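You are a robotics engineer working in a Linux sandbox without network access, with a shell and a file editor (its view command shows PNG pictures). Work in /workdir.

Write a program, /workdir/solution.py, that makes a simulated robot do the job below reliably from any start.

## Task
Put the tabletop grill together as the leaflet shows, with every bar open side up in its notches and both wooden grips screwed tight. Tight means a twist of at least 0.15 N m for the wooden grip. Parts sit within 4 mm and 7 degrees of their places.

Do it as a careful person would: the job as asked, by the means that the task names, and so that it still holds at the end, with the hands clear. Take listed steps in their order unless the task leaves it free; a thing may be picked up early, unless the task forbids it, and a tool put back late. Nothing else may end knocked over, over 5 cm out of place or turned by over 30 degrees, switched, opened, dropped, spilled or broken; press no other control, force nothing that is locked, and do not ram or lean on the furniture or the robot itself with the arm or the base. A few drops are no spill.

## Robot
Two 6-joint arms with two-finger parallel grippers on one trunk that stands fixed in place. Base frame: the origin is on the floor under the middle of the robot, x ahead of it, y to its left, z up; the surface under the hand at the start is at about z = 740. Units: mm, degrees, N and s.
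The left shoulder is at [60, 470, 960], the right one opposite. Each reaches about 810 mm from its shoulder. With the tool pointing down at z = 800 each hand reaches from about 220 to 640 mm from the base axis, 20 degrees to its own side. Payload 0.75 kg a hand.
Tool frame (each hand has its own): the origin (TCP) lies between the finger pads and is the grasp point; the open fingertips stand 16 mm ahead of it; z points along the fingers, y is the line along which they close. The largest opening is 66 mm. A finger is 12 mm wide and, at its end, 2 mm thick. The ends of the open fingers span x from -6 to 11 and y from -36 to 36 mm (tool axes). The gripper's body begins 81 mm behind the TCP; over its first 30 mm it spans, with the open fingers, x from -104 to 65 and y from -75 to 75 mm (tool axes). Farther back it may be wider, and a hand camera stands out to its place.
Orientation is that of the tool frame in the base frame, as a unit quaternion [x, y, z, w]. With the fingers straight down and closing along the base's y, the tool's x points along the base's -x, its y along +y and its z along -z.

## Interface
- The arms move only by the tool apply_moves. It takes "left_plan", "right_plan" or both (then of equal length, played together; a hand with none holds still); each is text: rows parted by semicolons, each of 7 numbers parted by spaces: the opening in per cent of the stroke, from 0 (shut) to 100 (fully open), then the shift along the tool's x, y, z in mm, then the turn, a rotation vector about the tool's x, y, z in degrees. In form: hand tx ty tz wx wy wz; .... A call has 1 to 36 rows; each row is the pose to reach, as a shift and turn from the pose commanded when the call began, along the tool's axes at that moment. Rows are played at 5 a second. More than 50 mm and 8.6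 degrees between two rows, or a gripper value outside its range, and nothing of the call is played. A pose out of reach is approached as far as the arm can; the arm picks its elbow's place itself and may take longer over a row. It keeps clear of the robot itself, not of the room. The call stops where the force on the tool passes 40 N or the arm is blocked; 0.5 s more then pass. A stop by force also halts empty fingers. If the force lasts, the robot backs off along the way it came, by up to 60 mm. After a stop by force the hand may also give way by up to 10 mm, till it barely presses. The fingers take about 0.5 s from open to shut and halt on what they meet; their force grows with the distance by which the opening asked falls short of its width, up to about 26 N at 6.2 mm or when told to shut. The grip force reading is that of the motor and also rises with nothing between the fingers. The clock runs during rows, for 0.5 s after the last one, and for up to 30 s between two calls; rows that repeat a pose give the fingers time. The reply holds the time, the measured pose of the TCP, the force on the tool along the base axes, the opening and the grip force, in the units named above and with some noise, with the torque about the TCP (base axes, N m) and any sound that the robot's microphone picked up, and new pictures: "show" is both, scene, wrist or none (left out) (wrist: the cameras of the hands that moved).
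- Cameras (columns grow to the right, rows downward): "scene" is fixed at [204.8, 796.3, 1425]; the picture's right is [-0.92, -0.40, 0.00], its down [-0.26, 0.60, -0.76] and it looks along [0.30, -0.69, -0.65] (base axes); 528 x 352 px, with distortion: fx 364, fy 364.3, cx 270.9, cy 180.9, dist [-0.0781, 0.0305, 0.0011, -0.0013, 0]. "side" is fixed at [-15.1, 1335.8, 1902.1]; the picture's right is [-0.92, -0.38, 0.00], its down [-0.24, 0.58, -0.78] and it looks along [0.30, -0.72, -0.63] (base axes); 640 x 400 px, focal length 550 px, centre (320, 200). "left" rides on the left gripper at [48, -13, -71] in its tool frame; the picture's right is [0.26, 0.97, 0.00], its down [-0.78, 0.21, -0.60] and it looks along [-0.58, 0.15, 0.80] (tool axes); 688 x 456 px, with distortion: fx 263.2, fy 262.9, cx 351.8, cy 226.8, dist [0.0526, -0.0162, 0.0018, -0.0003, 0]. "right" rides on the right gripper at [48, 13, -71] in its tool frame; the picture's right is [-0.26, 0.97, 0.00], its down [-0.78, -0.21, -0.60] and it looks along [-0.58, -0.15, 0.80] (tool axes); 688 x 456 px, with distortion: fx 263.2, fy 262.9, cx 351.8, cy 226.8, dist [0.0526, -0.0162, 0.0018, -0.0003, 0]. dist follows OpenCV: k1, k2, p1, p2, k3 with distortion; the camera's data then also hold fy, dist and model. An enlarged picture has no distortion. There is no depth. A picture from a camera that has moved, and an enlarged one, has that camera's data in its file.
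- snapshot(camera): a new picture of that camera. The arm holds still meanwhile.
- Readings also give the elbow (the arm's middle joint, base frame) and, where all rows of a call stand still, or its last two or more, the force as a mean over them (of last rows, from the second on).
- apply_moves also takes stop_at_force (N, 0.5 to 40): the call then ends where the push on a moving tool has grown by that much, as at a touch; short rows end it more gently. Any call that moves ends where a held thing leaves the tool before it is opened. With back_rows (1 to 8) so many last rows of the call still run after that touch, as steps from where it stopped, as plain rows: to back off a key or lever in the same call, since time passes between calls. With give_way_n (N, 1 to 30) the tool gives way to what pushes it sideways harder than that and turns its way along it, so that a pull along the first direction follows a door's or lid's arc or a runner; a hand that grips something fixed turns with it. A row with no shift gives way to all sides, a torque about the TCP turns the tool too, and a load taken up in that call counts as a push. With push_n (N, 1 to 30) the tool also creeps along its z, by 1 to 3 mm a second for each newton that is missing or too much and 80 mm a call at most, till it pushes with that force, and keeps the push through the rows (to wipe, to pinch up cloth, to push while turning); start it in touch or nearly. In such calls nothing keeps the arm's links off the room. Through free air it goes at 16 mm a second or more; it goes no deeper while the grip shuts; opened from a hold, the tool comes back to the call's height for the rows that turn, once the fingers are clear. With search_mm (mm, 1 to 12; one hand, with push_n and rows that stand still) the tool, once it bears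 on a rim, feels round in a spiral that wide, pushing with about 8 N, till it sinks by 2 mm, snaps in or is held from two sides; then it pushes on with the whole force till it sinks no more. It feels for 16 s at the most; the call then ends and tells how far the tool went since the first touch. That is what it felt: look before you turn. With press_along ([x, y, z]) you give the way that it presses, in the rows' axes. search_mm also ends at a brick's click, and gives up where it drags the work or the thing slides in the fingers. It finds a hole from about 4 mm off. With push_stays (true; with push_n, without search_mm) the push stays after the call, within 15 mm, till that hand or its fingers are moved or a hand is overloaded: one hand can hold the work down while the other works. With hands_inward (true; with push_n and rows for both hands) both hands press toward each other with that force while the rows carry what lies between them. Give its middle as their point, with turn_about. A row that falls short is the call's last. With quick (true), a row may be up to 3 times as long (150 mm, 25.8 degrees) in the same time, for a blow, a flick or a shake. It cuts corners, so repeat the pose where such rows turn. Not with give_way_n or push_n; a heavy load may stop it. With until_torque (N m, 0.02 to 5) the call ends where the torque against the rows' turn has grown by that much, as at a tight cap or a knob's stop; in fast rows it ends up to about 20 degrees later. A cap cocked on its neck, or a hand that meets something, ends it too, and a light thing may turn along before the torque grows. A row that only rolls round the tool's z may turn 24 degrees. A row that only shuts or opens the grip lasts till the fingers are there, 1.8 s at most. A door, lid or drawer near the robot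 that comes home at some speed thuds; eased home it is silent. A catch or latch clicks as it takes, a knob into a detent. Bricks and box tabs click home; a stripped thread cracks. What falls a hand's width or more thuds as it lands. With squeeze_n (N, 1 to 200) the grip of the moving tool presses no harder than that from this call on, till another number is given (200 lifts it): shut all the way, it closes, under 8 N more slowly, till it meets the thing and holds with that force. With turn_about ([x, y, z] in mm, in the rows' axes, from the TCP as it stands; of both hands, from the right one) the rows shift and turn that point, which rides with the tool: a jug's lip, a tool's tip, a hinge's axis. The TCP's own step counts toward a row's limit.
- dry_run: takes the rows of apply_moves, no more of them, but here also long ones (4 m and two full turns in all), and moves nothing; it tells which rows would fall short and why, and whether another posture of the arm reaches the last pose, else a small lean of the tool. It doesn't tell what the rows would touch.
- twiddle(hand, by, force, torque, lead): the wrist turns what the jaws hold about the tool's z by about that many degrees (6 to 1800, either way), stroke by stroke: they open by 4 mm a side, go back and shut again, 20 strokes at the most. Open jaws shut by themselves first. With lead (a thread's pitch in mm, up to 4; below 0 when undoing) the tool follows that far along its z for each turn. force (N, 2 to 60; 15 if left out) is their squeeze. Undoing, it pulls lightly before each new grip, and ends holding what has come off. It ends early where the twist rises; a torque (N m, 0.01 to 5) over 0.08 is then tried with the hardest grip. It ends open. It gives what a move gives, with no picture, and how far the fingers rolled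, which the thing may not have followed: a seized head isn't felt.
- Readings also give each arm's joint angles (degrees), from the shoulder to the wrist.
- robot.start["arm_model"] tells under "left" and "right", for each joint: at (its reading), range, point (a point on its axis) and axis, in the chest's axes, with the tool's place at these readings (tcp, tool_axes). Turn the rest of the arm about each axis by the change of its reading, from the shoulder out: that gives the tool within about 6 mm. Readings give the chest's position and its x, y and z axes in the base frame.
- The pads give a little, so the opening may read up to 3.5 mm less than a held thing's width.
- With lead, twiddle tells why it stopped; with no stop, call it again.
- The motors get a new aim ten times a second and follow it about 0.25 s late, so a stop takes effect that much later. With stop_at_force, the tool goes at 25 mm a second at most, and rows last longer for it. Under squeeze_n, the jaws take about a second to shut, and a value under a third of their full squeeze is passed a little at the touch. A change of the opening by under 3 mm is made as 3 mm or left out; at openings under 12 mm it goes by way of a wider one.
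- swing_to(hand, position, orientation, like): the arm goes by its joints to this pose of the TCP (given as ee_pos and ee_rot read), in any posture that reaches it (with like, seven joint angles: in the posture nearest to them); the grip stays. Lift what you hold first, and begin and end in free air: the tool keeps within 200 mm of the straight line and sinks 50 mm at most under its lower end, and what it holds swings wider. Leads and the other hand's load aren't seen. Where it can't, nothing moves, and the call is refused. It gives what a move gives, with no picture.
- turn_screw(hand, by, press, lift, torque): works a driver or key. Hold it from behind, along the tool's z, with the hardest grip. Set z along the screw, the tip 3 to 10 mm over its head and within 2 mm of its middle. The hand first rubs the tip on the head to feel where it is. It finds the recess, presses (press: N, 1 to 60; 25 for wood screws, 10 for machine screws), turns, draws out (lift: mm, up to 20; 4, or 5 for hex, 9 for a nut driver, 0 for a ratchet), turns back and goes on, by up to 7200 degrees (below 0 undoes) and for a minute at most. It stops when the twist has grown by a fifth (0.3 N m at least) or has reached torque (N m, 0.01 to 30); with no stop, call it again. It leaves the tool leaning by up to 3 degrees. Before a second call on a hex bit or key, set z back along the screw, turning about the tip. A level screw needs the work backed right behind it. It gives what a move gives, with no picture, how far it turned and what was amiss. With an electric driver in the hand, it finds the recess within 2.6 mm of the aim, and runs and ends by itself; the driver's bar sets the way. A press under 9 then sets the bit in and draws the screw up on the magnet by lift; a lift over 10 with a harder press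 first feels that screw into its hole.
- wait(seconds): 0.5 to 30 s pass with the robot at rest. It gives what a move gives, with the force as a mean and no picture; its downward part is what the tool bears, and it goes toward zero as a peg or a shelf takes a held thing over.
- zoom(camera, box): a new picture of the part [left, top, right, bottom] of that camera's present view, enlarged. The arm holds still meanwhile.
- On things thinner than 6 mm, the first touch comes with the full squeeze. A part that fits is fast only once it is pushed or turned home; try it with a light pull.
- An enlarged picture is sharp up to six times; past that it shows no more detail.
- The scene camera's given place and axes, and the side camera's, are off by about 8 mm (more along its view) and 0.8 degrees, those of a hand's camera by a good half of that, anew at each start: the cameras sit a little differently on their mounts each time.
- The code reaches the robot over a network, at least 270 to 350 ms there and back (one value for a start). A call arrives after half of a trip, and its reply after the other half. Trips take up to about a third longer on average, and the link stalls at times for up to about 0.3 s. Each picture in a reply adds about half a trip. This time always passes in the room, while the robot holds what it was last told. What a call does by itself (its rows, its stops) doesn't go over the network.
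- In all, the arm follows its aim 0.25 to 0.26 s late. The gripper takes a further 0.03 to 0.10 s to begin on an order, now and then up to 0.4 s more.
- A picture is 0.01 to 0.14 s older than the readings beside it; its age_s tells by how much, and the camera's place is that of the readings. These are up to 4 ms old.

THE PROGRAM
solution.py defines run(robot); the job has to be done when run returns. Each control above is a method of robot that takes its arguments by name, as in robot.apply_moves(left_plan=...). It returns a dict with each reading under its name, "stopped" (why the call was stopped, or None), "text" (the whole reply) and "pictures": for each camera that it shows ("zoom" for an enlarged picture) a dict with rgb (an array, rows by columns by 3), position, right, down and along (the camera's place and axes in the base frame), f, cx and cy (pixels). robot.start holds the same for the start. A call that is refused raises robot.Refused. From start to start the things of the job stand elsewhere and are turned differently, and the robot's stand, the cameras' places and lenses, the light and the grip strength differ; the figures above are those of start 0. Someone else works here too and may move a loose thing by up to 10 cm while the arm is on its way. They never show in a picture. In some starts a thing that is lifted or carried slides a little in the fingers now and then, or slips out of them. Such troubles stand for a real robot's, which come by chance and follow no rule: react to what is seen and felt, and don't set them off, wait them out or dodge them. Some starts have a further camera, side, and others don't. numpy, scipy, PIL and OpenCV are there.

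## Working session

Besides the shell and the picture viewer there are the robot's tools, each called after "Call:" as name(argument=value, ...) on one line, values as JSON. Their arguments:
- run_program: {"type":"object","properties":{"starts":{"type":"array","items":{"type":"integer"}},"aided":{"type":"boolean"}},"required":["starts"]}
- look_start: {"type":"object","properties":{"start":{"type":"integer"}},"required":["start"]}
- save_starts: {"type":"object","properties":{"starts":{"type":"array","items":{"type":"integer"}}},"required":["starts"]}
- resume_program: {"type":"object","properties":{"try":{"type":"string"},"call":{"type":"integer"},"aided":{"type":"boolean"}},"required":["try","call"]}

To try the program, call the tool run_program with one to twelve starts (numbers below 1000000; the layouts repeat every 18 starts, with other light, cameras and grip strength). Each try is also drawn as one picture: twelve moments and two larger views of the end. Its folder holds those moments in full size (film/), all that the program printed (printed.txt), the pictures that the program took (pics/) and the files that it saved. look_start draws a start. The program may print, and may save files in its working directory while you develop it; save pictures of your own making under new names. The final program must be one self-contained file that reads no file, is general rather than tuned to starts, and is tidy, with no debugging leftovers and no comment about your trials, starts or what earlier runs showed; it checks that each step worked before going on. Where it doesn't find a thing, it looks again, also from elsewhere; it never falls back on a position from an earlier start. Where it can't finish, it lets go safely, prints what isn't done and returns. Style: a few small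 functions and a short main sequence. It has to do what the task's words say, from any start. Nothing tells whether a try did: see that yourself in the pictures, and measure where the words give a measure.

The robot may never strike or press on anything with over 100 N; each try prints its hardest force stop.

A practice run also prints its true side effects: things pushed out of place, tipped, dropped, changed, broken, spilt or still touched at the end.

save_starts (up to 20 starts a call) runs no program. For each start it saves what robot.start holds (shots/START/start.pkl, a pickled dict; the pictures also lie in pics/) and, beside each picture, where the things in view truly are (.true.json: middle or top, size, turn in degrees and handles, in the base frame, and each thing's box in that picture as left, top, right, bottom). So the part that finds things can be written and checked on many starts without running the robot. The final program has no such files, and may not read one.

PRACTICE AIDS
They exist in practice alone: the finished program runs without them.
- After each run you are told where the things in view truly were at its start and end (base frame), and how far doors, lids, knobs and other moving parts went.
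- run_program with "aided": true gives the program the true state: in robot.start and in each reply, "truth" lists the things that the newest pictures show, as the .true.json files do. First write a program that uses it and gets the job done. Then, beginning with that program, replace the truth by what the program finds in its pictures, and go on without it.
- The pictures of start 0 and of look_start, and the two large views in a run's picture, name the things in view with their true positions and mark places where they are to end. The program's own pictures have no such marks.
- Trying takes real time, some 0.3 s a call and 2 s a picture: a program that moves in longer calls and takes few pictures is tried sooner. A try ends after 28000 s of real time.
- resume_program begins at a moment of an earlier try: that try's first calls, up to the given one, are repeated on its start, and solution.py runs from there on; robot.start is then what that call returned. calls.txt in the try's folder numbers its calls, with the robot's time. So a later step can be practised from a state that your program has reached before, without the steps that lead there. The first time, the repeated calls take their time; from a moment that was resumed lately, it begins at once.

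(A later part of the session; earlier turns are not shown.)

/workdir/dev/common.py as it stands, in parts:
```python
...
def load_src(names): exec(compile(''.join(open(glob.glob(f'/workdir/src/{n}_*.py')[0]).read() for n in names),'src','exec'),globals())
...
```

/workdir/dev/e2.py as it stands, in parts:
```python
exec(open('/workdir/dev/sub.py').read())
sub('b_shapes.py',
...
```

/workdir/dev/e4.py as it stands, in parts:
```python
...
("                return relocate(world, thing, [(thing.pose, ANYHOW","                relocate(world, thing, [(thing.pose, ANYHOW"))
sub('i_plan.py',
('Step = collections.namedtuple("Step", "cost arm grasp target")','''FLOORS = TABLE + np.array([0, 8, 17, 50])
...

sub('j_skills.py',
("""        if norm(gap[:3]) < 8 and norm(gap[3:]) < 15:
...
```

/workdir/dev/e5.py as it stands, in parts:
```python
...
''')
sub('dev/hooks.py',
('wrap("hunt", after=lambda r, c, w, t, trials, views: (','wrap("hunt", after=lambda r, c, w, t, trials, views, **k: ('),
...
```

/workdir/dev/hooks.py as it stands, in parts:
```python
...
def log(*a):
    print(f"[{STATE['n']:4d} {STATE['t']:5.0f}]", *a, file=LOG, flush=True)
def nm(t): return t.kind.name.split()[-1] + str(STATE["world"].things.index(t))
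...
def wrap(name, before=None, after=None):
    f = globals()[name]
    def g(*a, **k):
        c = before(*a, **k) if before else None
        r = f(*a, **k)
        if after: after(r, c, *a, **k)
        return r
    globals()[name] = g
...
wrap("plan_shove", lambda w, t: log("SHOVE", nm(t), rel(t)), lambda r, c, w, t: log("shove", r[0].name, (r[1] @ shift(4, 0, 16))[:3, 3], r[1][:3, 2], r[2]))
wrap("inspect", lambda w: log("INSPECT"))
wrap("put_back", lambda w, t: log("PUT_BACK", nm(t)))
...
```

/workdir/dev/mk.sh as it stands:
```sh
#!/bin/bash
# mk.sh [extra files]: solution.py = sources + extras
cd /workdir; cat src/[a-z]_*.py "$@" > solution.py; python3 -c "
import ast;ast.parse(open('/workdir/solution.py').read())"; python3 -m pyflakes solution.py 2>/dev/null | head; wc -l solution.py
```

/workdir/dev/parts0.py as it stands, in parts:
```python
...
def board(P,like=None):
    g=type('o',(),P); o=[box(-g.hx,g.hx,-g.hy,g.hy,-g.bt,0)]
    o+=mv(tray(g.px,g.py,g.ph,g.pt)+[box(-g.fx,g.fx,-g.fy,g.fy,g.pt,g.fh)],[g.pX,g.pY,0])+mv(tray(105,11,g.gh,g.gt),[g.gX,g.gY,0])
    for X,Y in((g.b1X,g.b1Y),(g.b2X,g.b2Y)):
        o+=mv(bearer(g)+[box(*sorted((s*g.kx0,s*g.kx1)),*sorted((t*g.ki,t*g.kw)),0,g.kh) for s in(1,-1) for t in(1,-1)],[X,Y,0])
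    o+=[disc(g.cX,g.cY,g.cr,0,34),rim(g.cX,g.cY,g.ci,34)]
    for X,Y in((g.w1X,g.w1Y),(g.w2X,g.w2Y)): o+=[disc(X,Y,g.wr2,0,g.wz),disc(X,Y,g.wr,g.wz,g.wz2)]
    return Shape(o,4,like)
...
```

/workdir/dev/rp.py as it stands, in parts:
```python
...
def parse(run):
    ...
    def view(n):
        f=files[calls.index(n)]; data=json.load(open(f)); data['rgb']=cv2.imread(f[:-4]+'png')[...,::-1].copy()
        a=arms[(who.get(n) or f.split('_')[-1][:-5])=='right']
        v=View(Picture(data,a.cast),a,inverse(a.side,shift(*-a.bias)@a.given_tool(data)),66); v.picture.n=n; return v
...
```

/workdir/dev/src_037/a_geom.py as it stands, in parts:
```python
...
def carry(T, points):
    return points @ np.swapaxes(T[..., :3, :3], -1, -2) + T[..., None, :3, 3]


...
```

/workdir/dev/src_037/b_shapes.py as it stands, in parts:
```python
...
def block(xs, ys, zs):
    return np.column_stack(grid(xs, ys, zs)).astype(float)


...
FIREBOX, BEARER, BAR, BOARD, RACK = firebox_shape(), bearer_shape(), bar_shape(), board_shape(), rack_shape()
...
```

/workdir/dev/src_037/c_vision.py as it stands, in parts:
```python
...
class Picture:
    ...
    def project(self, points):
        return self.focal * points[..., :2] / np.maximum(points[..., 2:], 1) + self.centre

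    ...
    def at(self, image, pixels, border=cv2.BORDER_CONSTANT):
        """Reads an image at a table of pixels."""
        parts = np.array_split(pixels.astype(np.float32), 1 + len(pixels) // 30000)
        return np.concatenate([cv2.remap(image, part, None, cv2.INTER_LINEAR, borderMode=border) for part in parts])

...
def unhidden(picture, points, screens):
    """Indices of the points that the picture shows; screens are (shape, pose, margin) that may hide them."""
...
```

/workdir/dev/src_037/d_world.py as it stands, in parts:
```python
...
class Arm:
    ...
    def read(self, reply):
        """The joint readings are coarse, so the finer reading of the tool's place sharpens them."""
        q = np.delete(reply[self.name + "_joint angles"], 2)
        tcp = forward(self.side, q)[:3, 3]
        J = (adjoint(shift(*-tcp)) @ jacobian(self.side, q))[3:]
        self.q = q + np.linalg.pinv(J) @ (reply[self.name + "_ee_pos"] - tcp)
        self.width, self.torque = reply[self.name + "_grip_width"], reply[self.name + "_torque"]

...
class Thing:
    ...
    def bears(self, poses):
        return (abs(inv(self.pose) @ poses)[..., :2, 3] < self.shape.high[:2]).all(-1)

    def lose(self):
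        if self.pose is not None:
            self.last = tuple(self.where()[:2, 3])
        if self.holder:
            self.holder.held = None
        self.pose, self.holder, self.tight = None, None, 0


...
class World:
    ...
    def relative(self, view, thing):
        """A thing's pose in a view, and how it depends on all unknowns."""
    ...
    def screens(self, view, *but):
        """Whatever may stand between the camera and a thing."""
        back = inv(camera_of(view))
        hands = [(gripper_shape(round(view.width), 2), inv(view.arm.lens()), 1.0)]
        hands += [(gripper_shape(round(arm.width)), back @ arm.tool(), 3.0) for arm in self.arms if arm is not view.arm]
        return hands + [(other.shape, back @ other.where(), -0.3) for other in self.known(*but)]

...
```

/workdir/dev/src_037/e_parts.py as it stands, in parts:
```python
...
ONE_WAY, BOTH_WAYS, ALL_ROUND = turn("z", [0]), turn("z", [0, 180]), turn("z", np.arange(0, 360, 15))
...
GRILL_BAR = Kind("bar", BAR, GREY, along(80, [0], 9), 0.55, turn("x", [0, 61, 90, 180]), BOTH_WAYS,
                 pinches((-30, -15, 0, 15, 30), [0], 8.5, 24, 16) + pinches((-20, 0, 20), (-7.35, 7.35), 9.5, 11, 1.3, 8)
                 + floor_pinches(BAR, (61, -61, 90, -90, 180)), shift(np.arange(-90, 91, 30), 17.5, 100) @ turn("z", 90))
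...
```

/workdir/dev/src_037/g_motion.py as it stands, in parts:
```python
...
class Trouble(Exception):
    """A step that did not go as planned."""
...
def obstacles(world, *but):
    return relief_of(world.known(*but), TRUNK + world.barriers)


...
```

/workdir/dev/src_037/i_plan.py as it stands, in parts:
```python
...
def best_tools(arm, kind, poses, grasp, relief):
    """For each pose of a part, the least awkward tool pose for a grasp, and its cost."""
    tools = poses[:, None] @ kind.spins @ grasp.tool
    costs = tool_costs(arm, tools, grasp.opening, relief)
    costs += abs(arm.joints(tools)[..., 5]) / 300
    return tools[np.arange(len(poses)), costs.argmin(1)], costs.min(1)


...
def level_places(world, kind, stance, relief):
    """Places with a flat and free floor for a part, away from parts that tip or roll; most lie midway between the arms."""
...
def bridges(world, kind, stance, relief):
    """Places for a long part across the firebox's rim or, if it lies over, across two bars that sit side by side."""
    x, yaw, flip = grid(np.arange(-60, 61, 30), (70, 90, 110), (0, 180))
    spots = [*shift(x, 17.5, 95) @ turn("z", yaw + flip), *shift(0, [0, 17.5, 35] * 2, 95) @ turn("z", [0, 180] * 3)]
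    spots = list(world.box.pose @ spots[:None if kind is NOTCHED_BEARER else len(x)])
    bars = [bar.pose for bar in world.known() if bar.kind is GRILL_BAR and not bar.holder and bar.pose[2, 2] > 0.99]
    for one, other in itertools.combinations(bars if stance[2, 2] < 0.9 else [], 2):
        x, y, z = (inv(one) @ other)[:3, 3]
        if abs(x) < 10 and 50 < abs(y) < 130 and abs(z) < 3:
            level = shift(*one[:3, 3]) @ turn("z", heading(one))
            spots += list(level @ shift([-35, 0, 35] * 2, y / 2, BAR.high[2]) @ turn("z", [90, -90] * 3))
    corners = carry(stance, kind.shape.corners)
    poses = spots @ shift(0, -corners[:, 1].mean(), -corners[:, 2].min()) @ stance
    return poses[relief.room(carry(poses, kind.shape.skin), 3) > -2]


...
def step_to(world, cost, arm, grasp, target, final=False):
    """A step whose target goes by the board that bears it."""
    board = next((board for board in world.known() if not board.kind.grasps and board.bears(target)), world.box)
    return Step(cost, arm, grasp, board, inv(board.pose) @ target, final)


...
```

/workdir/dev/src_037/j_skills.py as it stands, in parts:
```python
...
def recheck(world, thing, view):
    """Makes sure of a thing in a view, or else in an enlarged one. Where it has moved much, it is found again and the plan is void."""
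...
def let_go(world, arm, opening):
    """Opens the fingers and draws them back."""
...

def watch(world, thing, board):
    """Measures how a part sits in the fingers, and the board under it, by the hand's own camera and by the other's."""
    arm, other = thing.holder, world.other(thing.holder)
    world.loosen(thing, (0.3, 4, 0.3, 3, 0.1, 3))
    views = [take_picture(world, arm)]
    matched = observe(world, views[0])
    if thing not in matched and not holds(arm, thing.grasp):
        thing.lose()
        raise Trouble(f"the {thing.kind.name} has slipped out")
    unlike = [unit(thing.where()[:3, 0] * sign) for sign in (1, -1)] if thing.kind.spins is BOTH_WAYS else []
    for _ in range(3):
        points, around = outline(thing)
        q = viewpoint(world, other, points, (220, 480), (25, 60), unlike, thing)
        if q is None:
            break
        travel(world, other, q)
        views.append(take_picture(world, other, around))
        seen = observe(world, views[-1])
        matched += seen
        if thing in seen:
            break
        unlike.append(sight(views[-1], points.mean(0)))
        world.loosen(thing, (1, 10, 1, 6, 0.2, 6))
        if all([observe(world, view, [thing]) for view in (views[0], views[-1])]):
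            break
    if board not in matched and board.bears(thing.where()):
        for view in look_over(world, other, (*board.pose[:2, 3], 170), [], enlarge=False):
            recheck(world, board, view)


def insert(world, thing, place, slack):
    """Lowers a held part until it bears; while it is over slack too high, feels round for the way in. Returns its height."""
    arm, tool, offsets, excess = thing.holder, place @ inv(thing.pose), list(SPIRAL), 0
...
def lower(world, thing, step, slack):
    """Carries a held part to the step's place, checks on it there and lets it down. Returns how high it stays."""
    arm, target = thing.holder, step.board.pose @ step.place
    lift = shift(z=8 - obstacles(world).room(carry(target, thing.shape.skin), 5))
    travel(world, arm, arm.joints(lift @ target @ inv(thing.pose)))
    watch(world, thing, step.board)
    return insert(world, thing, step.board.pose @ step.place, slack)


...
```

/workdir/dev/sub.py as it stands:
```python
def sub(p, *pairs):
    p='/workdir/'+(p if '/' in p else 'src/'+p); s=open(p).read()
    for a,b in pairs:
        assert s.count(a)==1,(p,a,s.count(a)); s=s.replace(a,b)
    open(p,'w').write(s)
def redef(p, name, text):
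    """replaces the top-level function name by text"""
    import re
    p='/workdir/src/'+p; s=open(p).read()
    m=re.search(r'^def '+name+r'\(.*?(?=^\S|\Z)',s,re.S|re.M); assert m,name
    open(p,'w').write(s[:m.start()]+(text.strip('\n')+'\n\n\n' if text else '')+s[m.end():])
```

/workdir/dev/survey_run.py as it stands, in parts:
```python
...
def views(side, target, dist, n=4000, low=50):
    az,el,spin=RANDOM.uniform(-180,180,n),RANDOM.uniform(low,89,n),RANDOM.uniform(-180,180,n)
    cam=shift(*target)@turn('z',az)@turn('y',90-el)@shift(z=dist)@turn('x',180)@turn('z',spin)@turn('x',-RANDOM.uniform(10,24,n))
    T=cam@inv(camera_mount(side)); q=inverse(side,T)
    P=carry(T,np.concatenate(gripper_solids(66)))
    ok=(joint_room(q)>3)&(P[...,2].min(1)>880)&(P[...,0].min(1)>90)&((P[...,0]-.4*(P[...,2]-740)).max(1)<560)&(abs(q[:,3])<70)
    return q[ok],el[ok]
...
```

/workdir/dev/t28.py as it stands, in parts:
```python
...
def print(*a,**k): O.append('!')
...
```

View /workdir/pics/m.png

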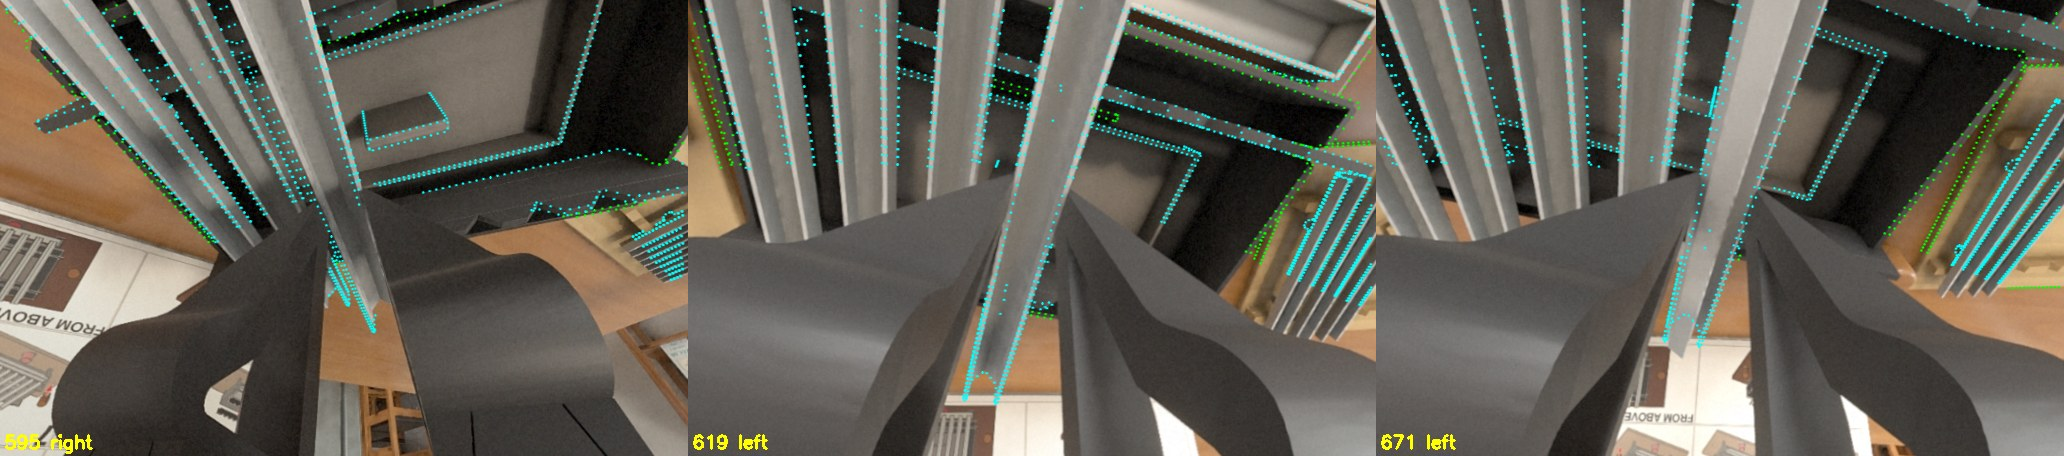

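```bash
cd /workdir; cat > /tmp/e.py <<'EOF'
exec(open('/workdir/dev/sub.py').read())
sub('j_skills.py',
('''def watch(world, thing, board):
    """Measures how a part sits in the fingers, and the board under it, by the hand's own camera and by the other's."""
''','''def shows_rims(world, view, bar):
    """Whether both rims of a bar show bright against its hollow, as they do from above while it is open side up."""
    picture, pose, xs = view.picture, world.relative(view, bar)[0], np.arange(-80, 81, 4)
    xs = xs[unhidden(picture, carry(pose, block(xs, [0], BAR.high[2:])), world.screens(view, bar))]
    if len(xs) < 5:
        return True
    ys = np.add.outer((-1.5, 0, 1.5), np.outer((-1, 1), (8, 7.35, 6.7, 4.5, 3)))
    points = carry(pose, block(xs, ys.ravel(), BAR.high[2:])).reshape(len(xs), -1, 3)
    light = picture.at(picture.log, picture.project(points)).mean(-1).reshape(-1, *ys.shape)
    return np.median(light[..., :3].max(-1) - light[..., 3:].max(-1), 0).min(1).max() > 0.15


def watch(world, thing, board):
    """Measures how a part sits in the fingers, and the board under it, by the hand's own camera and by the other's.
    Returns the own camera's view."""
'''),
('''            recheck(world, board, view)


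def insert''','''            recheck(world, board, view)
    return views[0]


def insert'''),
('''    watch(world, thing, step.board)
    return insert(world, thing, step.board.pose @ step.place, slack)
''','''    view = watch(world, thing, step.board)
    if step.final and thing.kind is GRILL_BAR and not shows_rims(world, view, thing):
        lay_aside(world, thing)
        raise Trouble("the bar is not open side up")
    return insert(world, thing, step.board.pose @ step.place, slack)


def lay_aside(world, thing):
    """Lays a held part on a free and level place, where it comes to rest by itself and can be found anew."""
    arm, grasp, relief = thing.holder, thing.grasp._replace(tool=inv(thing.pose)), obstacles(world, thing)
    tools, costs = best_tools(arm, thing.kind, level_places(world, thing.kind, ONE_WAY[0], relief), grasp, relief)
    if costs.min() == np.inf:
        raise Trouble(f"no room to lay the {thing.kind.name} aside")
    lower(world, thing, step_to(world, 0, arm, grasp, tools[costs.argmin()] @ thing.pose), 6)
    let_go(world, arm, grasp.opening + 6)
    thing.lose()
'''))
sub('dev/hooks.py',('wrap("inspect",','wrap("shows_rims", after=lambda r, c, w, v, t: log("rims", nm(t), r))\nwrap("lay_aside", lambda w, t: log("LAY_ASIDE", nm(t)))\nwrap("inspect",'))
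EOF
python3 /tmp/e.py; grep -n "def block" -A6 src/*.py; grep -n "^BAR" -A3 src/b_shapes.py; cat dev/mkresume.py; grep -n "^65[0-9] \|^66[0-9] " runs/037_start179/calls.txt
```

```text
src/b_shapes.py:3:def block(xs, ys, zs):
src/b_shapes.py-4-    return np.column_stack(grid(xs, ys, zs)).astype(float)
src/b_shapes.py-5-
src/b_shapes.py-6-
src/b_shapes.py-7-def prism(outline, ends, axis):
src/b_shapes.py-8-    return np.concatenate([np.insert(np.array(outline, float), axis, end, 1) for end in ends])
src/b_shapes.py-9-
# mkresume.py RUN call: writes dev/resume.py, which takes up the job with the state that the log had at that call
import re,sys
L=open(f'/workdir/runs/{sys.argv[1]}/log.txt').read().splitlines(); n=int(sys.argv[2]); S={}; tight=set(); last=None
for l in L:
    m=re.match(r'\[\s*(\d+)\s+\d+\] (FOUND|relocated|PUT|pick|VERIFY|verified True|SCREWED True|DRAGGED)\s*(?:[a-z]+(\d+))?(?: ?c=\[(.*?)\] yaw=(\S+) tilt=(\S+))?',l)
    if not m or int(m[1])>n: continue
    if m[3]: last=int(m[3])
    if m[2]=='SCREWED True': tight.add(last)
    if m[4]: S[last]=([float(v) for v in m[4].split()],float(m[5]),float(m[6]) if m[2]!='pick' else 99)
E={a:[float(v) for v in next(m[1] for l in L for m in [re.search(r'\] '+a+r' \[(.*)\]',l)] if m).split()] for a in('left','right')}
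edge=float(next(l for l in L if '] edge ' in l).split()[-1])
open('/workdir/dev/resume.py','w').write(f'''

def _run(robot):
    start = dict(robot.wait(seconds=0.5)); start["pictures"] = {{a: robot.snapshot(camera=a)["pictures"][a] for a in ("left", "right")}}
    arms = [Arm(name, start) for name in ("left", "right")]
    kinds = [BOX, PARTS_BOARD._replace(shape=BOARD, tint=ANY_COLOUR), BAR_RACK._replace(shape=RACK, tint=ANY_COLOUR)] + [kind for kind in LEAFLET_ORDER for _ in kind.seats]
    w = World(robot, arms, [Thing(kind) for kind in kinds]); STATE["world"] = w; STATE["t"] = 0; LIMIT[0] = start["time"] + 1200
    for a in arms:
        a.errors = np.array({E}[a.name]); w.doubt[a.slot, a.slot] = a.first_doubt() * 0.03
    for i, (c, yaw, tilt) in {S}.items():
        t = w.things[i]; t.last = tuple(c[:2]); t.tight = i in {sorted(tight)}
        if tilt < 10: w.put(t, shift(*c) @ turn("z", yaw) @ shift(*-t.shape.middle), SEATED if t.kind.grasps else (.02, .02, .5, 2, 2, .05))
    c = np.concatenate([carry(b.pose, b.shape.corners)[:, :2] for b in w.things[:3]]); w.table = np.concatenate([c, c * (0, 1) + ({edge}, 0)]); w.barriers = leaflet_room(w.box)
    for a in arms: swing(w, a, HOME)
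    inspect(w)
    for stage in range(len(LEAFLET_ORDER)):
        if missing(w, LEAFLET_ORDER[:stage + 1]): assemble(w, LEAFLET_ORDER[:stage + 1])
    retire(w)
''')
650:650 1292.7 s apply_moves
651:651 1293.9 s apply_moves
652:652 1296.1 s apply_moves
653:653 1298.0 s apply_moves
654:654 1299.1 s swing_to
655:655 1301.8 s apply_moves
656:656 1304.1 s apply_moves
657:657 1305.4 s wait
658:658 1305.7 s zoom
659:659 1311.9 s apply_moves
660:660 1313.3 s wait
661:661 1313.6 s snapshot
662:662 1316.3 s apply_moves
663:663 1317.4 s apply_moves
664:664 1318.5 s apply_moves
665:665 1319.6 s apply_moves
666:666 1320.6 s apply_moves
667:667 1322.0 s apply_moves
668:668 1327.3 s apply_moves
669:669 1329.4 s apply_moves
```

```bash
cd /workdir; python3 dev/mkresume.py 037_start179 655; dev/mk.sh dev/hooks.py dev/resume.py; python3 -c "
exec(open('/workdir/dev/common.py').read()); load_src('abcde'); print(BAR.high, BAR.low)"
```

```text
2290 solution.py
[88.   8.  17.5] [-88.   -8.   -4.3]
```

Call:
resume_program(try="037_start179", call=655)

```text
start 179: the program ran to its end; ended at 1959 s after 327 calls; force stops 0; side effects: none; picture: runs/039_start179/film.png
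truly, at the start (base frame, mm): grill firebox middle [467.0, 137.0, 787.0], turned -91.0 degrees; grill bar middle [387.0, 567.0, 761.0], turned -77.0 degrees; grill bar middle [393.0, 538.0, 761.0], turned -77.0 degrees; grill bar middle [400.0, 509.0, 761.0], turned -77.0 degrees; grill bar middle [406.0, 479.0, 761.0], turned -77.0 degrees; grill bar middle [413.0, 450.0, 761.0], turned -77.0 degrees; grill bar middle [419.0, 421.0, 761.0], turned -77.0 degrees; grill bar middle [426.0, 391.0, 761.0], turned -77.0 degrees; notched bearer middle [461.0, -101.0, 766.0], turned -3.0 degrees; notched bearer middle [459.0, -139.0, 766.0], turned -3.0 degrees; grease gutter middle [457.0, -181.0, 756.0], turned -3.0 degrees; coal pan middle [354.0, -290.0, 767.0], turned 173.0 degrees; grease cup middle [517.0, -286.0, 765.0], turned -73.0 degrees; wooden grip middle [579.0, -237.0, 773.0], turned -93.0 degrees; wooden grip middle [559.0, -414.0, 754.0], turned -96.0 degrees; grill bar board middle [406.0, 479.0, 751.0], turned -77.0 degrees
truly, at the end (base frame, mm): grill firebox middle [347.0, 141.0, 787.0], turned -95.0 degrees; grill bar middle [363.0, 110.0, 845.0], turned -95.0 degrees; grill bar middle [360.0, 80.0, 845.0], turned -95.0 degrees; grill bar middle [358.0, 50.0, 845.0], turned -95.0 degrees; grill bar middle [365.0, 140.0, 845.0], turned -95.0 degrees; grill bar middle [371.0, 199.0, 845.0], turned -95.0 degrees; grill bar middle [374.0, 229.0, 845.0], turned -95.0 degrees; grill bar middle [368.0, 169.0, 845.0], turned 85.0 degrees; notched bearer middle [415.0, 135.0, 830.0], turned 85.0 degrees; notched bearer middle [315.0, 144.0, 830.0], turned 85.0 degrees; grease gutter middle [278.0, 147.0, 826.0], turned -95.0 degrees; coal pan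 middle [366.0, 140.0, 808.0], turned 85.0 degrees; grease cup middle [269.0, 146.0, 776.0], turned -50.0 degrees; wooden grip middle [361.0, 308.0, 784.0], turned 101.0 degrees; wooden grip middle [333.0, -27.0, 784.0], turned 162.0 degrees; grill bar board middle [406.0, 480.0, 751.0], turned -77.0 degrees
A step failed: the fingers shut to 2.6 mm on the bar
A step failed: no room to lay the bar aside
A step failed: no room to lay the bar aside
The grill is put together.
```

```bash
cd /workdir; ls runs | tail -3; grep -av "    move\|    nudge\|  see \|  roll \|    held\|  hunt" runs/039_start179/log.txt | cut -c1-190 | head -110
```

```text
037_start190
037_start194
039_start179
[   5  1306] INSPECT
[  11  1320] FIND bar8 (404.8, 450.6)
[  14  1325] route bar8 5.0 left [  0.  -0.   0. -15.   0.  -9.] goal
[  14  1325] route bar11 8.6 left [  0.  -8.   0. -30.   0.  -9.] goal
[  14  1325] route bar13 3.9 left [ 0. -8.  0. 15.  0. -9.] goal
[  14  1325] pick bar13 c=[418.3 392.1 762. ] yaw=12.7 tilt=0.2
[  26  1344] picked w 15.2 [ 0.    0.68  0.    0.55  0.   -0.29]
[  26  1344] lower bar13
[  35  1367] rims bar13 True
[  35  1367] insert bar13 c=[357.3 168.9 866.5] yaw=175.4 tilt=0.5 seat2 [-0.42  0.34 -0.05  3.95  0.27 19.88]
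[  45  1379] inserted 0.2 bar13 [ 0.06  0.2   0.02 -0.83 -0.63  0.23]
[  45  1379] let_go c=[362.1 169.5 846.8] yaw=175.4 tilt=0.2 seat2 [ 0.06  0.2   0.02 -0.83 -0.63  0.23]
[  52  1388] relocated bar13 c=[362.  170.1 845.9] yaw=175.2 tilt=1.3 seat2 [-1.32  0.09 -0.2  -0.47 -1.43 -0.66]
[  52  1388] PUT bar13 c=[362.  170.1 845.9] yaw=175.2 tilt=1.3 seat2 [-1.32  0.09 -0.2  -0.47 -1.43 -0.66]
[  52  1388] route bar8 4.6 left [ 0. -0.  0.  0.  0. -8.] goal
[  52  1388] route bar11 9.1 left [  0.  -0.   0.   0.  -7. -10.] goal
[  52  1388] pick bar8 c=[405.6 449.2 764.5] yaw=13.4 tilt=0.4
[  65  1414] TROUBLE the fingers shut to 2.6 mm on the bar
[  68  1423] FIND bar8 (np.float64(405.21615741885876), np.float64(452.17608577450727))
[  71  1427] route bar8 4.1 left [ 0.  8.  0.  0.  0. -9.] goal
[  71  1427] route bar11 3.7 left [ 0. -0.  0.  0.  0. -8.] goal
[  71  1427] pick bar8 c=[403.9 459.9 761.2] yaw=13.0 tilt=0.7
[  79  1442] picked w 15.8 [ 0.   -0.04  0.   -0.37  0.   -0.05]
[  79  1442] lower bar8
[  86  1457] rims bar8 False
[  86  1457] LAY_ASIDE bar8
[  86  1457] TROUBLE no room to lay the bar aside
[  87  1462] route bar8 3.3 left [-0.  8.  0.  1.  0. -9.] goal
[  87  1462] lower bar8
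[  93  1474] rims bar8 False
[  93  1474] LAY_ASIDE bar8
[  93  1474] TROUBLE no room to lay the bar aside
[  94  1480] route bar8 3.3 left [-0.  8.  0.  1.  0. -7.] goal
[  94  1480] PUT_BACK bar8
[  94  1480] lower bar8
[ 107  1506] insert bar8 c=[402.  462.  773.9] yaw=13.3 tilt=2.7
[ 115  1515] inserted 1.4 bar8 [-0.36 -0.44  0.05  1.25 -0.55  1.46]
[ 115  1515] let_go c=[404.9 461.  763. ] yaw=12.9 tilt=1.3
[ 122  1523] relocated bar8 c=[407.2 451.8 761. ] yaw=12.6 tilt=6.3
[ 122  1523] PUT bar8 c=[407.2 451.8 761. ] yaw=12.6 tilt=6.3
[ 122  1523] route bar8 6.3 left [ 0. -0.  0. 15.  0. -8.] goal
[ 122  1523] route bar11 6.7 left [ 0. -0.  0.  0.  0. -8.] goal
[ 122  1523] pick bar8 c=[407.2 451.8 761. ] yaw=12.6 tilt=6.3
[ 131  1538] picked w 15.5 [ 0.    0.07  0.   -1.08  0.    0.22]
[ 131  1538] lower bar8
[ 140  1562] rims bar8 True
[ 140  1562] insert bar8 c=[361.7 198.7 866.6] yaw=-4.5 tilt=0.4 seat1 [ 0.19 -0.32  0.14 -2.3  -0.01 19.99]
[ 148  1572] inserted -0.5 bar8 [-0.08 -0.24  0.08  1.    0.24 -0.47]
[ 148  1572] let_go c=[365.  198.7 846.1] yaw=-4.5 tilt=0.3 seat1 [-0.08 -0.24  0.08  1.    0.24 -0.47]
[ 155  1581] relocated bar8 c=[364.5 198.1 847.6] yaw=-4.1 tilt=3.9 seat1 [ 3.83  0.36  0.5   0.56 -0.03  1.02]
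[ 155  1581] PUT bar8 c=[364.5 198.1 847.6] yaw=-4.1 tilt=3.9 seat1 [ 3.83  0.36  0.5   0.56 -0.03  1.02]
[ 155  1581] route bar11 2.1 left [ 0. -8.  0.  0.  0. -9.] goal
[ 155  1581] pick bar11 c=[412.  423.2 761.7] yaw=12.6 tilt=2.1
[ 163  1595] picked w 15.2 [0.   0.5  0.   0.75 0.   0.24]
[ 163  1595] lower bar11
[ 169  1607] rims bar11 True
[ 169  1607] insert bar11 c=[362.7 229.2 867.9] yaw=-4.3 tilt=0.1 seat0 [ 0.03  0.07  0.29 -3.71  0.4  21.3 ]
[ 179  1618] inserted 0.2 bar11 [ 0.02 -0.24  0.09  0.93  0.5   0.23]
[ 179  1618] let_go c=[367.3 228.9 846.9] yaw=-4.5 tilt=0.2 seat0 [ 0.02 -0.24  0.09  0.93  0.5   0.23]
[ 186  1627] relocated bar11 c=[367.5 228.6 844.9] yaw=-4.7 tilt=0.2 seat0 [ 0.1  -0.22 -0.14  1.13  0.23 -1.74]
[ 186  1627] PUT bar11 c=[367.5 228.6 844.9] yaw=-4.7 tilt=0.2 seat0 [ 0.1  -0.22 -0.14  1.13  0.23 -1.74]
[ 186  1627] INSPECT
[ 192  1640] route grip15 1.4 left [  0.  -0.   0.   4.   0. -37.] goal
[ 192  1640] route grip16 0.6 right [  0.  -0.   0.   4.   0. -37.] goal
[ 192  1640] pick grip16 c=[ 311.8 -166.5  773.6] yaw=77.2 tilt=0.0
[ 203  1658] picked w 26.4 [ 0.    0.29  0.   -0.08  0.   -1.81]
[ 203  1658] lower grip16
[ 209  1669] insert grip16 c=[326.6 -25.9 803.5] yaw=85.6 tilt=0.5 seat1 [ 0.27 -0.42  0.21  1.15  1.87 19.5 ]
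[ 218  1680] inserted 5.8 grip16 [ 0.29  0.06 -0.06 -0.85  0.24  5.85]
[ 246  1770] STOPPED apply_moves stopped in row 5 (right hand): the torque grew by the amount asked; the commanded pose is now the measured one
[ 246  1770]   text apply_moves ['stopped in row 5 (right hand): the torque grew by the amount asked; the commanded pose is now the measured one']
[ 250  1775] SCREWED True
[ 257  1784] relocated grip16 c=[328.1 -27.5 784.8] yaw=85.4 tilt=0.4 seat1 [-0.07  0.4   0.   -0.6   0.19  0.79]
[ 257  1784] PUT grip16 c=[328.1 -27.5 784.8] yaw=85.4 tilt=0.4 seat1 [-0.07  0.4   0.   -0.6   0.19  0.79]
[ 257  1784] route grip15 1.3 left [  0.  -0.   0.   4.   0. -37.] goal
[ 257  1784] pick grip15 c=[478.8 334.1 765.3] yaw=-16.2 tilt=0.2
[ 266  1802] picked w 25.7 [ 0.   -0.32  0.    0.28  0.   -1.33]
[ 266  1802] lower grip15
[ 273  1815] insert grip15 c=[354.4 308.8 802.1] yaw=-94.4 tilt=0.8 seat0 [ 0.09  0.83  0.2  -1.22 -1.   18.1 ]
[ 279  1823] inserted 5.3 grip15 [-0.24  0.05  0.14 -0.56 -0.23  5.27]
[ 306  1921] STOPPED apply_moves stopped in row 18 (left hand): the torque grew by the amount asked; the commanded pose is now the measured one
[ 306  1921]   text apply_moves ['stopped in row 18 (left hand): the torque grew by the amount asked; the commanded pose is now the measured one']
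[ 310  1926] SCREWED True
[ 317  1934] relocated grip15 c=[355.3 308.2 784.4] yaw=-94.6 tilt=0.4 seat0 [-0.09 -0.41 -0.   -0.19 -0.22  0.36]
[ 317  1934] PUT grip15 c=[355.3 308.2 784.4] yaw=-94.6 tilt=0.4 seat0 [-0.09 -0.41 -0.   -0.19 -0.22  0.36]
[ 317  1934] INSPECT
[ 327  1959] END firebox0 c=[341.9 140.4 787.5] yaw=-94.6 tilt=0.0
[ 327  1959] END board1 c=[ 451.2 -196.1  749.7] yaw=-3.0 tilt=0.0
[ 327  1959] END rack2 c=[399.  480.4 751. ] yaw=12.8 tilt=0.0
[ 327  1959] END pan3 c=[360.8 140.1 807.8] yaw=-94.9 tilt=0.4 seat0 [ 0.14  0.33 -0.3  -1.3   1.44 -0.95]
[ 327  1959] END cup4 c=[263.6 146.7 776.3] yaw=174.8 tilt=0.7 seat0 [-0.67  0.01 -0.55  0.1  -0.19  0.29]
[ 327  1959] END gutter5 c=[272.3 147.  826.4] yaw=85.3 tilt=0.1 seat0 [ 0.15 -0.02 -0.05  0.98 -0.08 -0.2 ]
[ 327  1959] END bearer6 c=[309.8 143.7 831. ] yaw=85.3 tilt=0.3 seat1 [ 0.24  0.12 -0.09  0.66 -0.13  0.49]
[ 327  1959] END bearer7 c=[409.3 135.6 831.1] yaw=-94.7 tilt=0.4 seat0 [-0.37 -0.03 -0.06 -0.62 -0.05  0.56]
[ 327  1959] END bar8 c=[364.7 199.7 846.2] yaw=-4.7 tilt=3.5 seat1 [ 3.46 -0.22 -0.1   0.5   1.38 -0.36]
[ 327  1959] END bar9 c=[359.3 139.5 846.3] yaw=-4.6 tilt=0.2 seat3 [-0.24 -0.07  0.01 -0.12  0.46 -0.36]
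[ 327  1959] END bar10 c=[352.7  49.6 846.2] yaw=-4.6 tilt=1.4 seat6 [ 1.4  -0.2  -0.    0.6   0.58 -0.45]
[ 327  1959] END bar11 c=[367.7 229.  845.5] yaw=-4.7 tilt=0.6 seat0 [ 0.58 -0.12 -0.08  1.13  0.46 -1.17]
[ 327  1959] END bar12 c=[354.1  79.4 846.4] yaw=-4.6 tilt=0.6 seat5 [ 0.54 -0.21 -0.01 -0.47  0.24 -0.25]
[ 327  1959] END bar13 c=[362.5 169.8 846.5] yaw=175.4 tilt=1.8 seat2 [-1.76  0.09 -0.03 -0.71 -1.18 -0.15]
[ 327  1959] END bar14 c=[357.3 109.4 846.4] yaw=-4.5 tilt=0.5 seat4 [ 0.45  0.02  0.06  0.37  0.39 -0.19]
[ 327  1959] END grip15 c=[355.4 308.2 784.3] yaw=-94.6 tilt=0.5 seat0 [-0.2  -0.51 -0.03 -0.13 -0.11  0.27]
[ 327  1959] END grip16 c=[328.1 -27.4 784.9] yaw=85.4 tilt=0.5 seat1 [-0.04  0.53 -0.   -0.54  0.23  0.87]
[ 327  1959] left trim [ 0.03  0.03  0.06 -0.03 -0.08  0.04]
[ 327  1959] right trim [ 0.13  0.15 -0.1  -0.07  0.14  0.04]
[ 327  1959] cpu 45.02234637
```

```bash
cd /workdir; cat > dev/t79.py <<'EOF'
exec(open('/workdir/dev/common.py').read()); load_src('abcdefghi'); exec(open('/workdir/dev/rp.py').read())
np.set_printoptions(precision=1,suppress=True,linewidth=220)
for run in sys.argv[1:]:
    calls,view,state=parse(run); L=open(f'/workdir/runs/{run}/log.txt').read().splitlines()
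    n=[int(m[1]) for l in L for m in [re.match(r'\[\s*(\d+)\s+\d+\] lower bar',l)] if m][3]
    w0=state(1); w=state(n); g=GRILL_BAR.grasps[27]
    for tag,table in (('now',w.table),('first',w0.table)):
        w.table=table; w.barriers=w0.barriers; relief=obstacles(w); P=level_places(w,GRILL_BAR,ONE_WAY[0],relief)
        print(run,tag,len(P),[int((best_tools(a,GRILL_BAR,P,g,relief)[1]<np.inf).sum()) if len(P) else 0 for a in w.arms], np.unique(P[:,2,3].round()), P[:,:2,3].min(0) if len(P) else '',P[:,:2,3].max(0) if len(P) else '')
EOF
timeout 500 python3 dev/t79.py 037_start179 037_start163 037_start164 037_start170 037_start173 037_start175 037_start177 037_start178 037_start183 037_start187 037_start190 037_start194 036_start162 036_start166 036_start168; grep -n "def obstacles" -A8 src/*.py
```

```text
037_start179 now 51 [0, 44] [743. 750.] [ 377.1 -271.8] [491.4 172.8]
037_start179 first 46 [0, 42] [743. 750.] [ 390.2 -265.7] [499.9 177.5]
037_start163 now 13 [0, 13] [750.] [ 252.7 -427.2] [ 405.2 -353.5]
037_start163 first 15 [0, 15] [743. 750.] [ 232.9 -438. ] [ 429.  -164.1]
037_start164 now 6 [4, 2] [743. 750.] [ 283.6 -299.2] [486.9 348.2]
037_start164 first 9 [3, 4] [743. 750.] [ 284.1 -291.4] [550.8 314.8]
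037_start170 now 31 [3, 27] [743. 750.] [ 279.6 -292.2] [559.8 259. ]
037_start170 first 19 [0, 19] [750.] [ 437.9 -273.8] [ 503.6 -212.8]
037_start173 now 34 [0, 34] [750.] [ 267.5 -349.1] [ 431.8 -265.8]
037_start173 first 33 [0, 33] [750.] [ 260.9 -379.1] [ 407.9 -260. ]
037_start175 now 15 [0, 15] [750.] [ 314.3 -437.9] [ 412.4 -380.1]
037_start175 first 21 [1, 20] [743. 750.] [ 231.  -451.1] [430.5 165.5]
037_start177 now 38 [6, 29] [743. 750.] [ 279.4 -398. ] [557.5 320.4]
037_start177 first 40 [9, 29] [743. 750.] [ 284.4 -407.5] [557.4 353.2]
037_start178 now 26 [22, 4] [743. 750.] [ 244.7 -302.8] [379.6 378.9]
037_start178 first 18 [12, 6] [743. 750.] [ 233.8 -289.4] [442.3 379.8]
037_start183 now 59 [0, 58] [743. 750.] [ 412.  -302.6] [595.3  -8. ]
037_start183 first 64 [0, 61] [743. 750.] [ 434.  -310.9] [599.8 119.3]
037_start187 now 41 [7, 28] [743. 750.] [ 267.6 -310.2] [506.4 236.5]
037_start187 first 64 [6, 53] [743. 750.] [ 234.9 -308.5] [501.  284.5]
037_start190 now 64 [2, 54] [743. 750.] [ 426.  -299.6] [604.1 439.1]
037_start190 first 53 [3, 45] [743. 750.] [ 366.9 -323.7] [600.1 388.3]
037_start194 now 21 [1, 20] [743. 750.] [ 321.7 -415.4] [497.   71.1]
037_start194 first 19 [1, 16] [743. 750.] [ 380.4 -455.9] [527.6 100.4]
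036_start162 now 89 [2, 50] [743. 750.] [ 339.6 -333.6] [611.3 398.5]
036_start162 first 89 [5, 51] [743. 750.] [ 325.1 -327.4] [616.8 362.1]
036_start166 now 39 [6, 32] [743. 750.] [ 232.8 -331.3] [520.4 330.5]
036_start166 first 37 [1, 35] [743. 750.] [ 230.5 -343.4] [497.2 376.6]
036_start168 now 30 [2, 28] [743. 750.] [ 276.4 -409.5] [481.2 143.7]
036_start168 first 29 [3, 23] [743. 750.] [ 312.4 -387.7] [492.5 190.7]
src/g_motion.py:27:def obstacles(world, *but):
src/g_motion.py-28-    return relief_of(world.known(*but), TRUNK + world.barriers)
src/g_motion.py-29-
src/g_motion.py-30-
src/g_motion.py-31-def balls(arm, q):
src/g_motion.py-32-    """Spheres round the forearm, the hand and what it holds."""
src/g_motion.py-33-    frames, own = links(arm.side, q), HAND_BALLS
src/g_motion.py-34-    if arm.held:
src/g_motion.py-35-        own = np.concatenate([own, np.insert(carry(arm.held.pose, arm.held.kind.core), 3, 25, 1)])
```

```bash
cd /workdir; cat > /tmp/e.py <<'EOF'
exec(open('/workdir/dev/sub.py').read())
sub('i_plan.py',
('''    """Places for a long part across the firebox's rim or, if it lies over, across two bars that sit side by side."""''',
 '''    """Places for a long part across the firebox's rim or, if it is to lie over, across two bars that sit side by side."""'''),
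('''bars if stance[2, 2] < 0.9 else []''','''bars if stance[2, 2] < 0.9 or kind is GRILL_BAR else []'''))
redef('j_skills.py','lay_aside','''
def lay_aside(world, thing):
    """Lays a held part on a free and level place, where it comes to rest by itself and can be found anew."""
    arm, grasp, relief = thing.holder, thing.grasp._replace(tool=inv(thing.pose)), obstacles(world, thing)
    places = np.concatenate([sort(world, thing.kind, ONE_WAY[0], relief) for sort in (level_places, bridges)])
    tools, costs = best_tools(arm, thing.kind, places, grasp, relief)
    if costs.min() == np.inf:
        raise Trouble(f"no room to lay the {thing.kind.name} aside")
    best = (costs + 4 * world.box.bears(places)).argmin()
    lower(world, thing, step_to(world, 0, arm, grasp, tools[best] @ thing.pose), 6)
    let_go(world, arm, grasp.opening + 6)
    thing.lose()
''')
EOF
python3 /tmp/e.py; dev/mk.sh dev/hooks.py dev/resume.py
```

```text
2292 solution.py
```

Call:
resume_program(try="037_start179", call=655)

```text
start 179: the program ran to its end; ended at 2026 s after 349 calls; force stops 0; side effects: none; picture: runs/040_start179/film.png
truly, at the start (base frame, mm): grill firebox middle [467.0, 137.0, 787.0], turned -91.0 degrees; grill bar middle [387.0, 567.0, 761.0], turned -77.0 degrees; grill bar middle [393.0, 538.0, 761.0], turned -77.0 degrees; grill bar middle [400.0, 509.0, 761.0], turned -77.0 degrees; grill bar middle [406.0, 479.0, 761.0], turned -77.0 degrees; grill bar middle [413.0, 450.0, 761.0], turned -77.0 degrees; grill bar middle [419.0, 421.0, 761.0], turned -77.0 degrees; grill bar middle [426.0, 391.0, 761.0], turned -77.0 degrees; notched bearer middle [461.0, -101.0, 766.0], turned -3.0 degrees; notched bearer middle [459.0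, -139.0, 766.0], turned -3.0 degrees; grease gutter middle [457.0, -181.0, 756.0], turned -3.0 degrees; coal pan middle [354.0, -290.0, 767.0], turned 173.0 degrees; grease cup middle [517.0, -286.0, 765.0], turned -73.0 degrees; wooden grip middle [579.0, -237.0, 773.0], turned -93.0 degrees; wooden grip middle [559.0, -414.0, 754.0], turned -96.0 degrees; grill bar board middle [406.0, 479.0, 751.0], turned -77.0 degrees
truly, at the end (base frame, mm): grill firebox middle [347.0, 140.0, 787.0], turned -95.0 degrees; grill bar middle [363.0, 109.0, 845.0], turned -95.0 degrees; grill bar middle [359.0, 80.0, 845.0], turned -95.0 degrees; grill bar middle [358.0, 50.0, 845.0], turned -95.0 degrees; grill bar middle [364.0, 139.0, 845.0], turned -95.0 degrees; grill bar middle [369.0, 199.0, 845.0], turned -95.0 degrees; grill bar middle [372.0, 229.0, 845.0], turned -95.0 degrees; grill bar middle [367.0, 169.0, 845.0], turned -95.0 degrees; notched bearer middle [414.0, 135.0, 830.0], turned 85.0 degrees; notched bearer middle [315.0, 143.0, 830.0], turned 85.0 degrees; grease gutter middle [277.0, 146.0, 826.0], turned -95.0 degrees; coal pan middle [366.0, 140.0, 808.0], turned 85.0 degrees; grease cup middle [269.0, 146.0, 776.0], turned -49.0 degrees; wooden grip middle [360.0, 308.0, 784.0], turned -9.0 degrees; wooden grip middle [333.0, -27.0, 784.0], turned 167.0 degrees; grill bar board middle [406.0, 480.0, 751.0], turned -78.0 degrees
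A step failed: the bar has slipped out
A step failed: stopped in row 8 (left hand): the held thing left the tool; the commanded pose is now the measured one
The grill is put together.
```

```bash
cd /workdir; grep -av "    move\|    nudge\|  see \|  roll \|    held\|  hunt" runs/040_start179/log.txt | cut -c1-170 | head -75
```

```text
[   5  1306] INSPECT
[  11  1317] FIND bar8 (404.8, 450.6)
[  14  1323] route bar8 12.0 left [  0.  -0.   0.   0.   7. -10.] goal
[  14  1323] route bar9 12.0 left [  0.  -0.   0.   0.   7. -10.] goal
[  14  1323] route bar11 14.2 left [ 0. -0.  0. 20. -7. -9.] goal
[  14  1323] route bar13 11.7 left [  0.  -0.   0.   0.  -7. -10.] goal
[  14  1323] route bar14 6.7 left [ 0. -0.  0.  0.  0. -8.] goal
[  14  1323] pick bar14 c=[357.8 111.5 844.7] yaw=-4.5 tilt=0.7 seat4 [ 0.46 -0.51 -0.25  0.02  2.69 -1.88]
[  24  1344] picked w 15.2 [ 0.   -0.27  0.    0.29  0.   -0.77]
[  24  1344] lower bar14
[  30  1354] rims bar14 True
[  30  1354] insert bar14 c=[355.4 108.5 866.9] yaw=-4.6 tilt=0.7 seat4 [ 0.12  0.66 -0.12 -1.55 -0.46 20.33]
[  39  1365] inserted 1.0 bar14 [-0.01 -0.24 -0.16  1.03 -0.1   1.  ]
[  39  1365] let_go c=[357.9 108.7 847.6] yaw=-4.6 tilt=0.2 seat4 [-0.01 -0.24 -0.16  1.03 -0.1   1.  ]
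[  46  1373] relocated bar14 c=[357.9 109.7 845.7] yaw=-4.6 tilt=0.6 seat4 [ 0.52 -0.24 -0.1   1.15  0.93 -0.87]
[  46  1373] PUT bar14 c=[357.9 109.7 845.7] yaw=-4.6 tilt=0.6 seat4 [ 0.52 -0.24 -0.1   1.15  0.93 -0.87]
[  46  1373] route bar8 6.1 left [  0.  -0.   0. -30.   0.  -9.] goal
[  46  1373] route bar11 12.1 left [  0.  -0.   0.   0.  -7. -10.] goal
[  46  1373] route bar13 4.7 left [ 0. -0.  0.  0.  0. -8.] goal
[  46  1373] pick bar13 c=[418.1 391.6 762. ] yaw=12.8 tilt=0.4
[  54  1390] picked w 15.2 [ 0.    0.11  0.   -0.2   0.   -0.96]
[  54  1390] lower bar13
[  61  1403] rims bar13 True
[  61  1403] insert bar13 c=[358.9 169.5 866.7] yaw=-4.2 tilt=0.4 seat2 [ 0.17 -0.4   0.36 -2.43  0.61 20.05]
[  70  1414] inserted -0.5 bar13 [ 0.14 -0.02  0.01  0.33  0.82 -0.46]
[  70  1414] let_go c=[361.7 169.5 846.2] yaw=-4.5 tilt=0.1 seat2 [ 0.14 -0.02  0.01  0.33  0.82 -0.46]
[  77  1422] relocated bar13 c=[361.4 169.3 846.4] yaw=-4.5 tilt=0.9 seat2 [-0.88 -0.13  0.02  0.04  0.46 -0.16]
[  77  1422] PUT bar13 c=[361.4 169.3 846.4] yaw=-4.5 tilt=0.9 seat2 [-0.88 -0.13  0.02  0.04  0.46 -0.16]
[  77  1422] route bar8 3.6 left [ 0.  8.  0.  0.  0. -9.] goal
[  77  1422] route bar11 9.1 left [  0.  -0.   0.   0.  -7. -10.] goal
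[  77  1422] pick bar8 c=[404.4 448.9 762.1] yaw=13.2 tilt=1.1
[  90  1450] picked w 15.2 [ 0.   -0.09  0.   -0.48  0.    0.33]
[  90  1450] lower bar8
[  94  1458] TROUBLE the bar has slipped out
[  99  1472] FIND bar8 (np.float64(362.5300863400882), np.float64(198.63290019687648))
[ 102  1476] route bar8 5.4 left [ 0. -8.  0.  0.  0. -9.] goal
[ 102  1476] route bar11 3.7 left [ 0. -0.  0.  0.  0. -8.] goal
[ 102  1476] pick bar8 c=[364.1 199.7 846.6] yaw=-4.5 tilt=0.8 seat1 [ 0.75 -0.02  0.12  0.03  1.17  0.03]
[ 116  1505] picked w 15.2 [ 0.    0.1   0.   -0.15  0.   -0.36]
[ 116  1505] lower bar8
[ 123  1520] rims bar8 True
[ 123  1520] insert bar8 c=[363.5 200.6 866.8] yaw=-4.3 tilt=0.5 seat1 [ 0.48 -0.07  0.32 -0.61  2.04 20.22]
[ 131  1529] inserted -0.2 bar8 [-0.02 -0.2   0.03  0.37  0.81 -0.21]
[ 131  1529] let_go c=[364.4 199.4 846.4] yaw=-4.6 tilt=0.2 seat1 [-0.02 -0.2   0.03  0.37  0.81 -0.21]
[ 138  1538] relocated bar8 c=[363.6 199.1 846.2] yaw=-4.7 tilt=0.3 seat1 [-0.25 -0.17 -0.09 -0.36  0.49 -0.39]
[ 138  1538] PUT bar8 c=[363.6 199.1 846.2] yaw=-4.7 tilt=0.3 seat1 [-0.25 -0.17 -0.09 -0.36  0.49 -0.39]
[ 138  1538] route bar11 2.1 left [ 0.  8.  0. 15.  0. -9.] goal
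[ 138  1538] pick bar11 c=[412.2 421.6 760.5] yaw=12.8 tilt=0.4
[ 146  1552] picked w 15.2 [ 0.   -0.14  0.   -0.21  0.    0.62]
[ 146  1552] lower bar11
[ 152  1563] rims bar11 True
[ 152  1563] insert bar11 c=[363.6 229.4 869.9] yaw=-4.5 tilt=0.5 seat0 [ 0.47 -0.13  0.13 -2.7   0.76 23.24]
[ 163  1575] inserted -0.3 bar11 [-0.16 -0.28  0.09  1.16  0.92 -0.28]
[ 163  1575] let_go c=[367.5 229.3 846.3] yaw=-4.5 tilt=0.3 seat0 [-0.16 -0.28  0.09  1.16  0.92 -0.28]
[ 170  1584] relocated bar11 c=[367.3 229.1 846.7] yaw=-4.6 tilt=1.3 seat0 [ 1.32 -0.17  0.02  1.03  0.82  0.1 ]
[ 170  1584] PUT bar11 c=[367.3 229.1 846.7] yaw=-4.6 tilt=1.3 seat0 [ 1.32 -0.17  0.02  1.03  0.82  0.1 ]
[ 170  1584] INSPECT
[ 176  1595] route grip15 1.4 left [  0.  -0.   0.   4.   0. -37.] goal
[ 176  1595] route grip16 0.6 right [  0.  -0.   0.   4.   0. -37.] goal
[ 176  1595] pick grip16 c=[ 311.5 -168.   773.9] yaw=77.2 tilt=0.3
[ 185  1611] picked w 26.4 [ 0.    0.41  0.   -0.01  0.   -2.23]
[ 185  1611] lower grip16
[ 191  1622] insert grip16 c=[326.5 -27.8 799.9] yaw=85.5 tilt=0.6 seat1 [ 0.61 -0.16  0.06 -0.71  2.09 15.87]
[ 201  1634] inserted 6.0 grip16 [-0.11  0.07 -0.05 -1.26  0.27  6.04]
[ 228  1729] STOPPED apply_moves stopped in row 6 (right hand): the torque grew by the amount asked; the commanded pose is now the measured one
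[ 228  1729]   text apply_moves ['stopped in row 6 (right hand): the torque grew by the amount asked; the commanded pose is now the measured one']
[ 232  1734] SCREWED True
[ 239  1742] relocated grip16 c=[328.2 -27.2 784.6] yaw=85.4 tilt=0.3 seat1 [ 0.07  0.25 -0.02 -0.2   0.2   0.52]
[ 239  1742] PUT grip16 c=[328.2 -27.2 784.6] yaw=85.4 tilt=0.3 seat1 [ 0.07  0.25 -0.02 -0.2   0.2   0.52]
[ 239  1742] route grip15 1.3 left [  0.  -0.   0.   4.   0. -37.] goal
[ 239  1742] pick grip15 c=[478.6 334.  765.4] yaw=-16.2 tilt=0.2
[ 248  1762] picked w 26.1 [ 0.   -0.04  0.    1.03  0.   -0.96]
[ 248  1762] lower grip15
[ 249  1764] STOPPED apply_moves stopped in row 8 (left hand): the held thing left the tool; the commanded pose is now the measured one
[ 249  1764]   text apply_moves ['stopped in row 8 (left hand): the held thing left the tool; the commanded pose is now the measured one']
```

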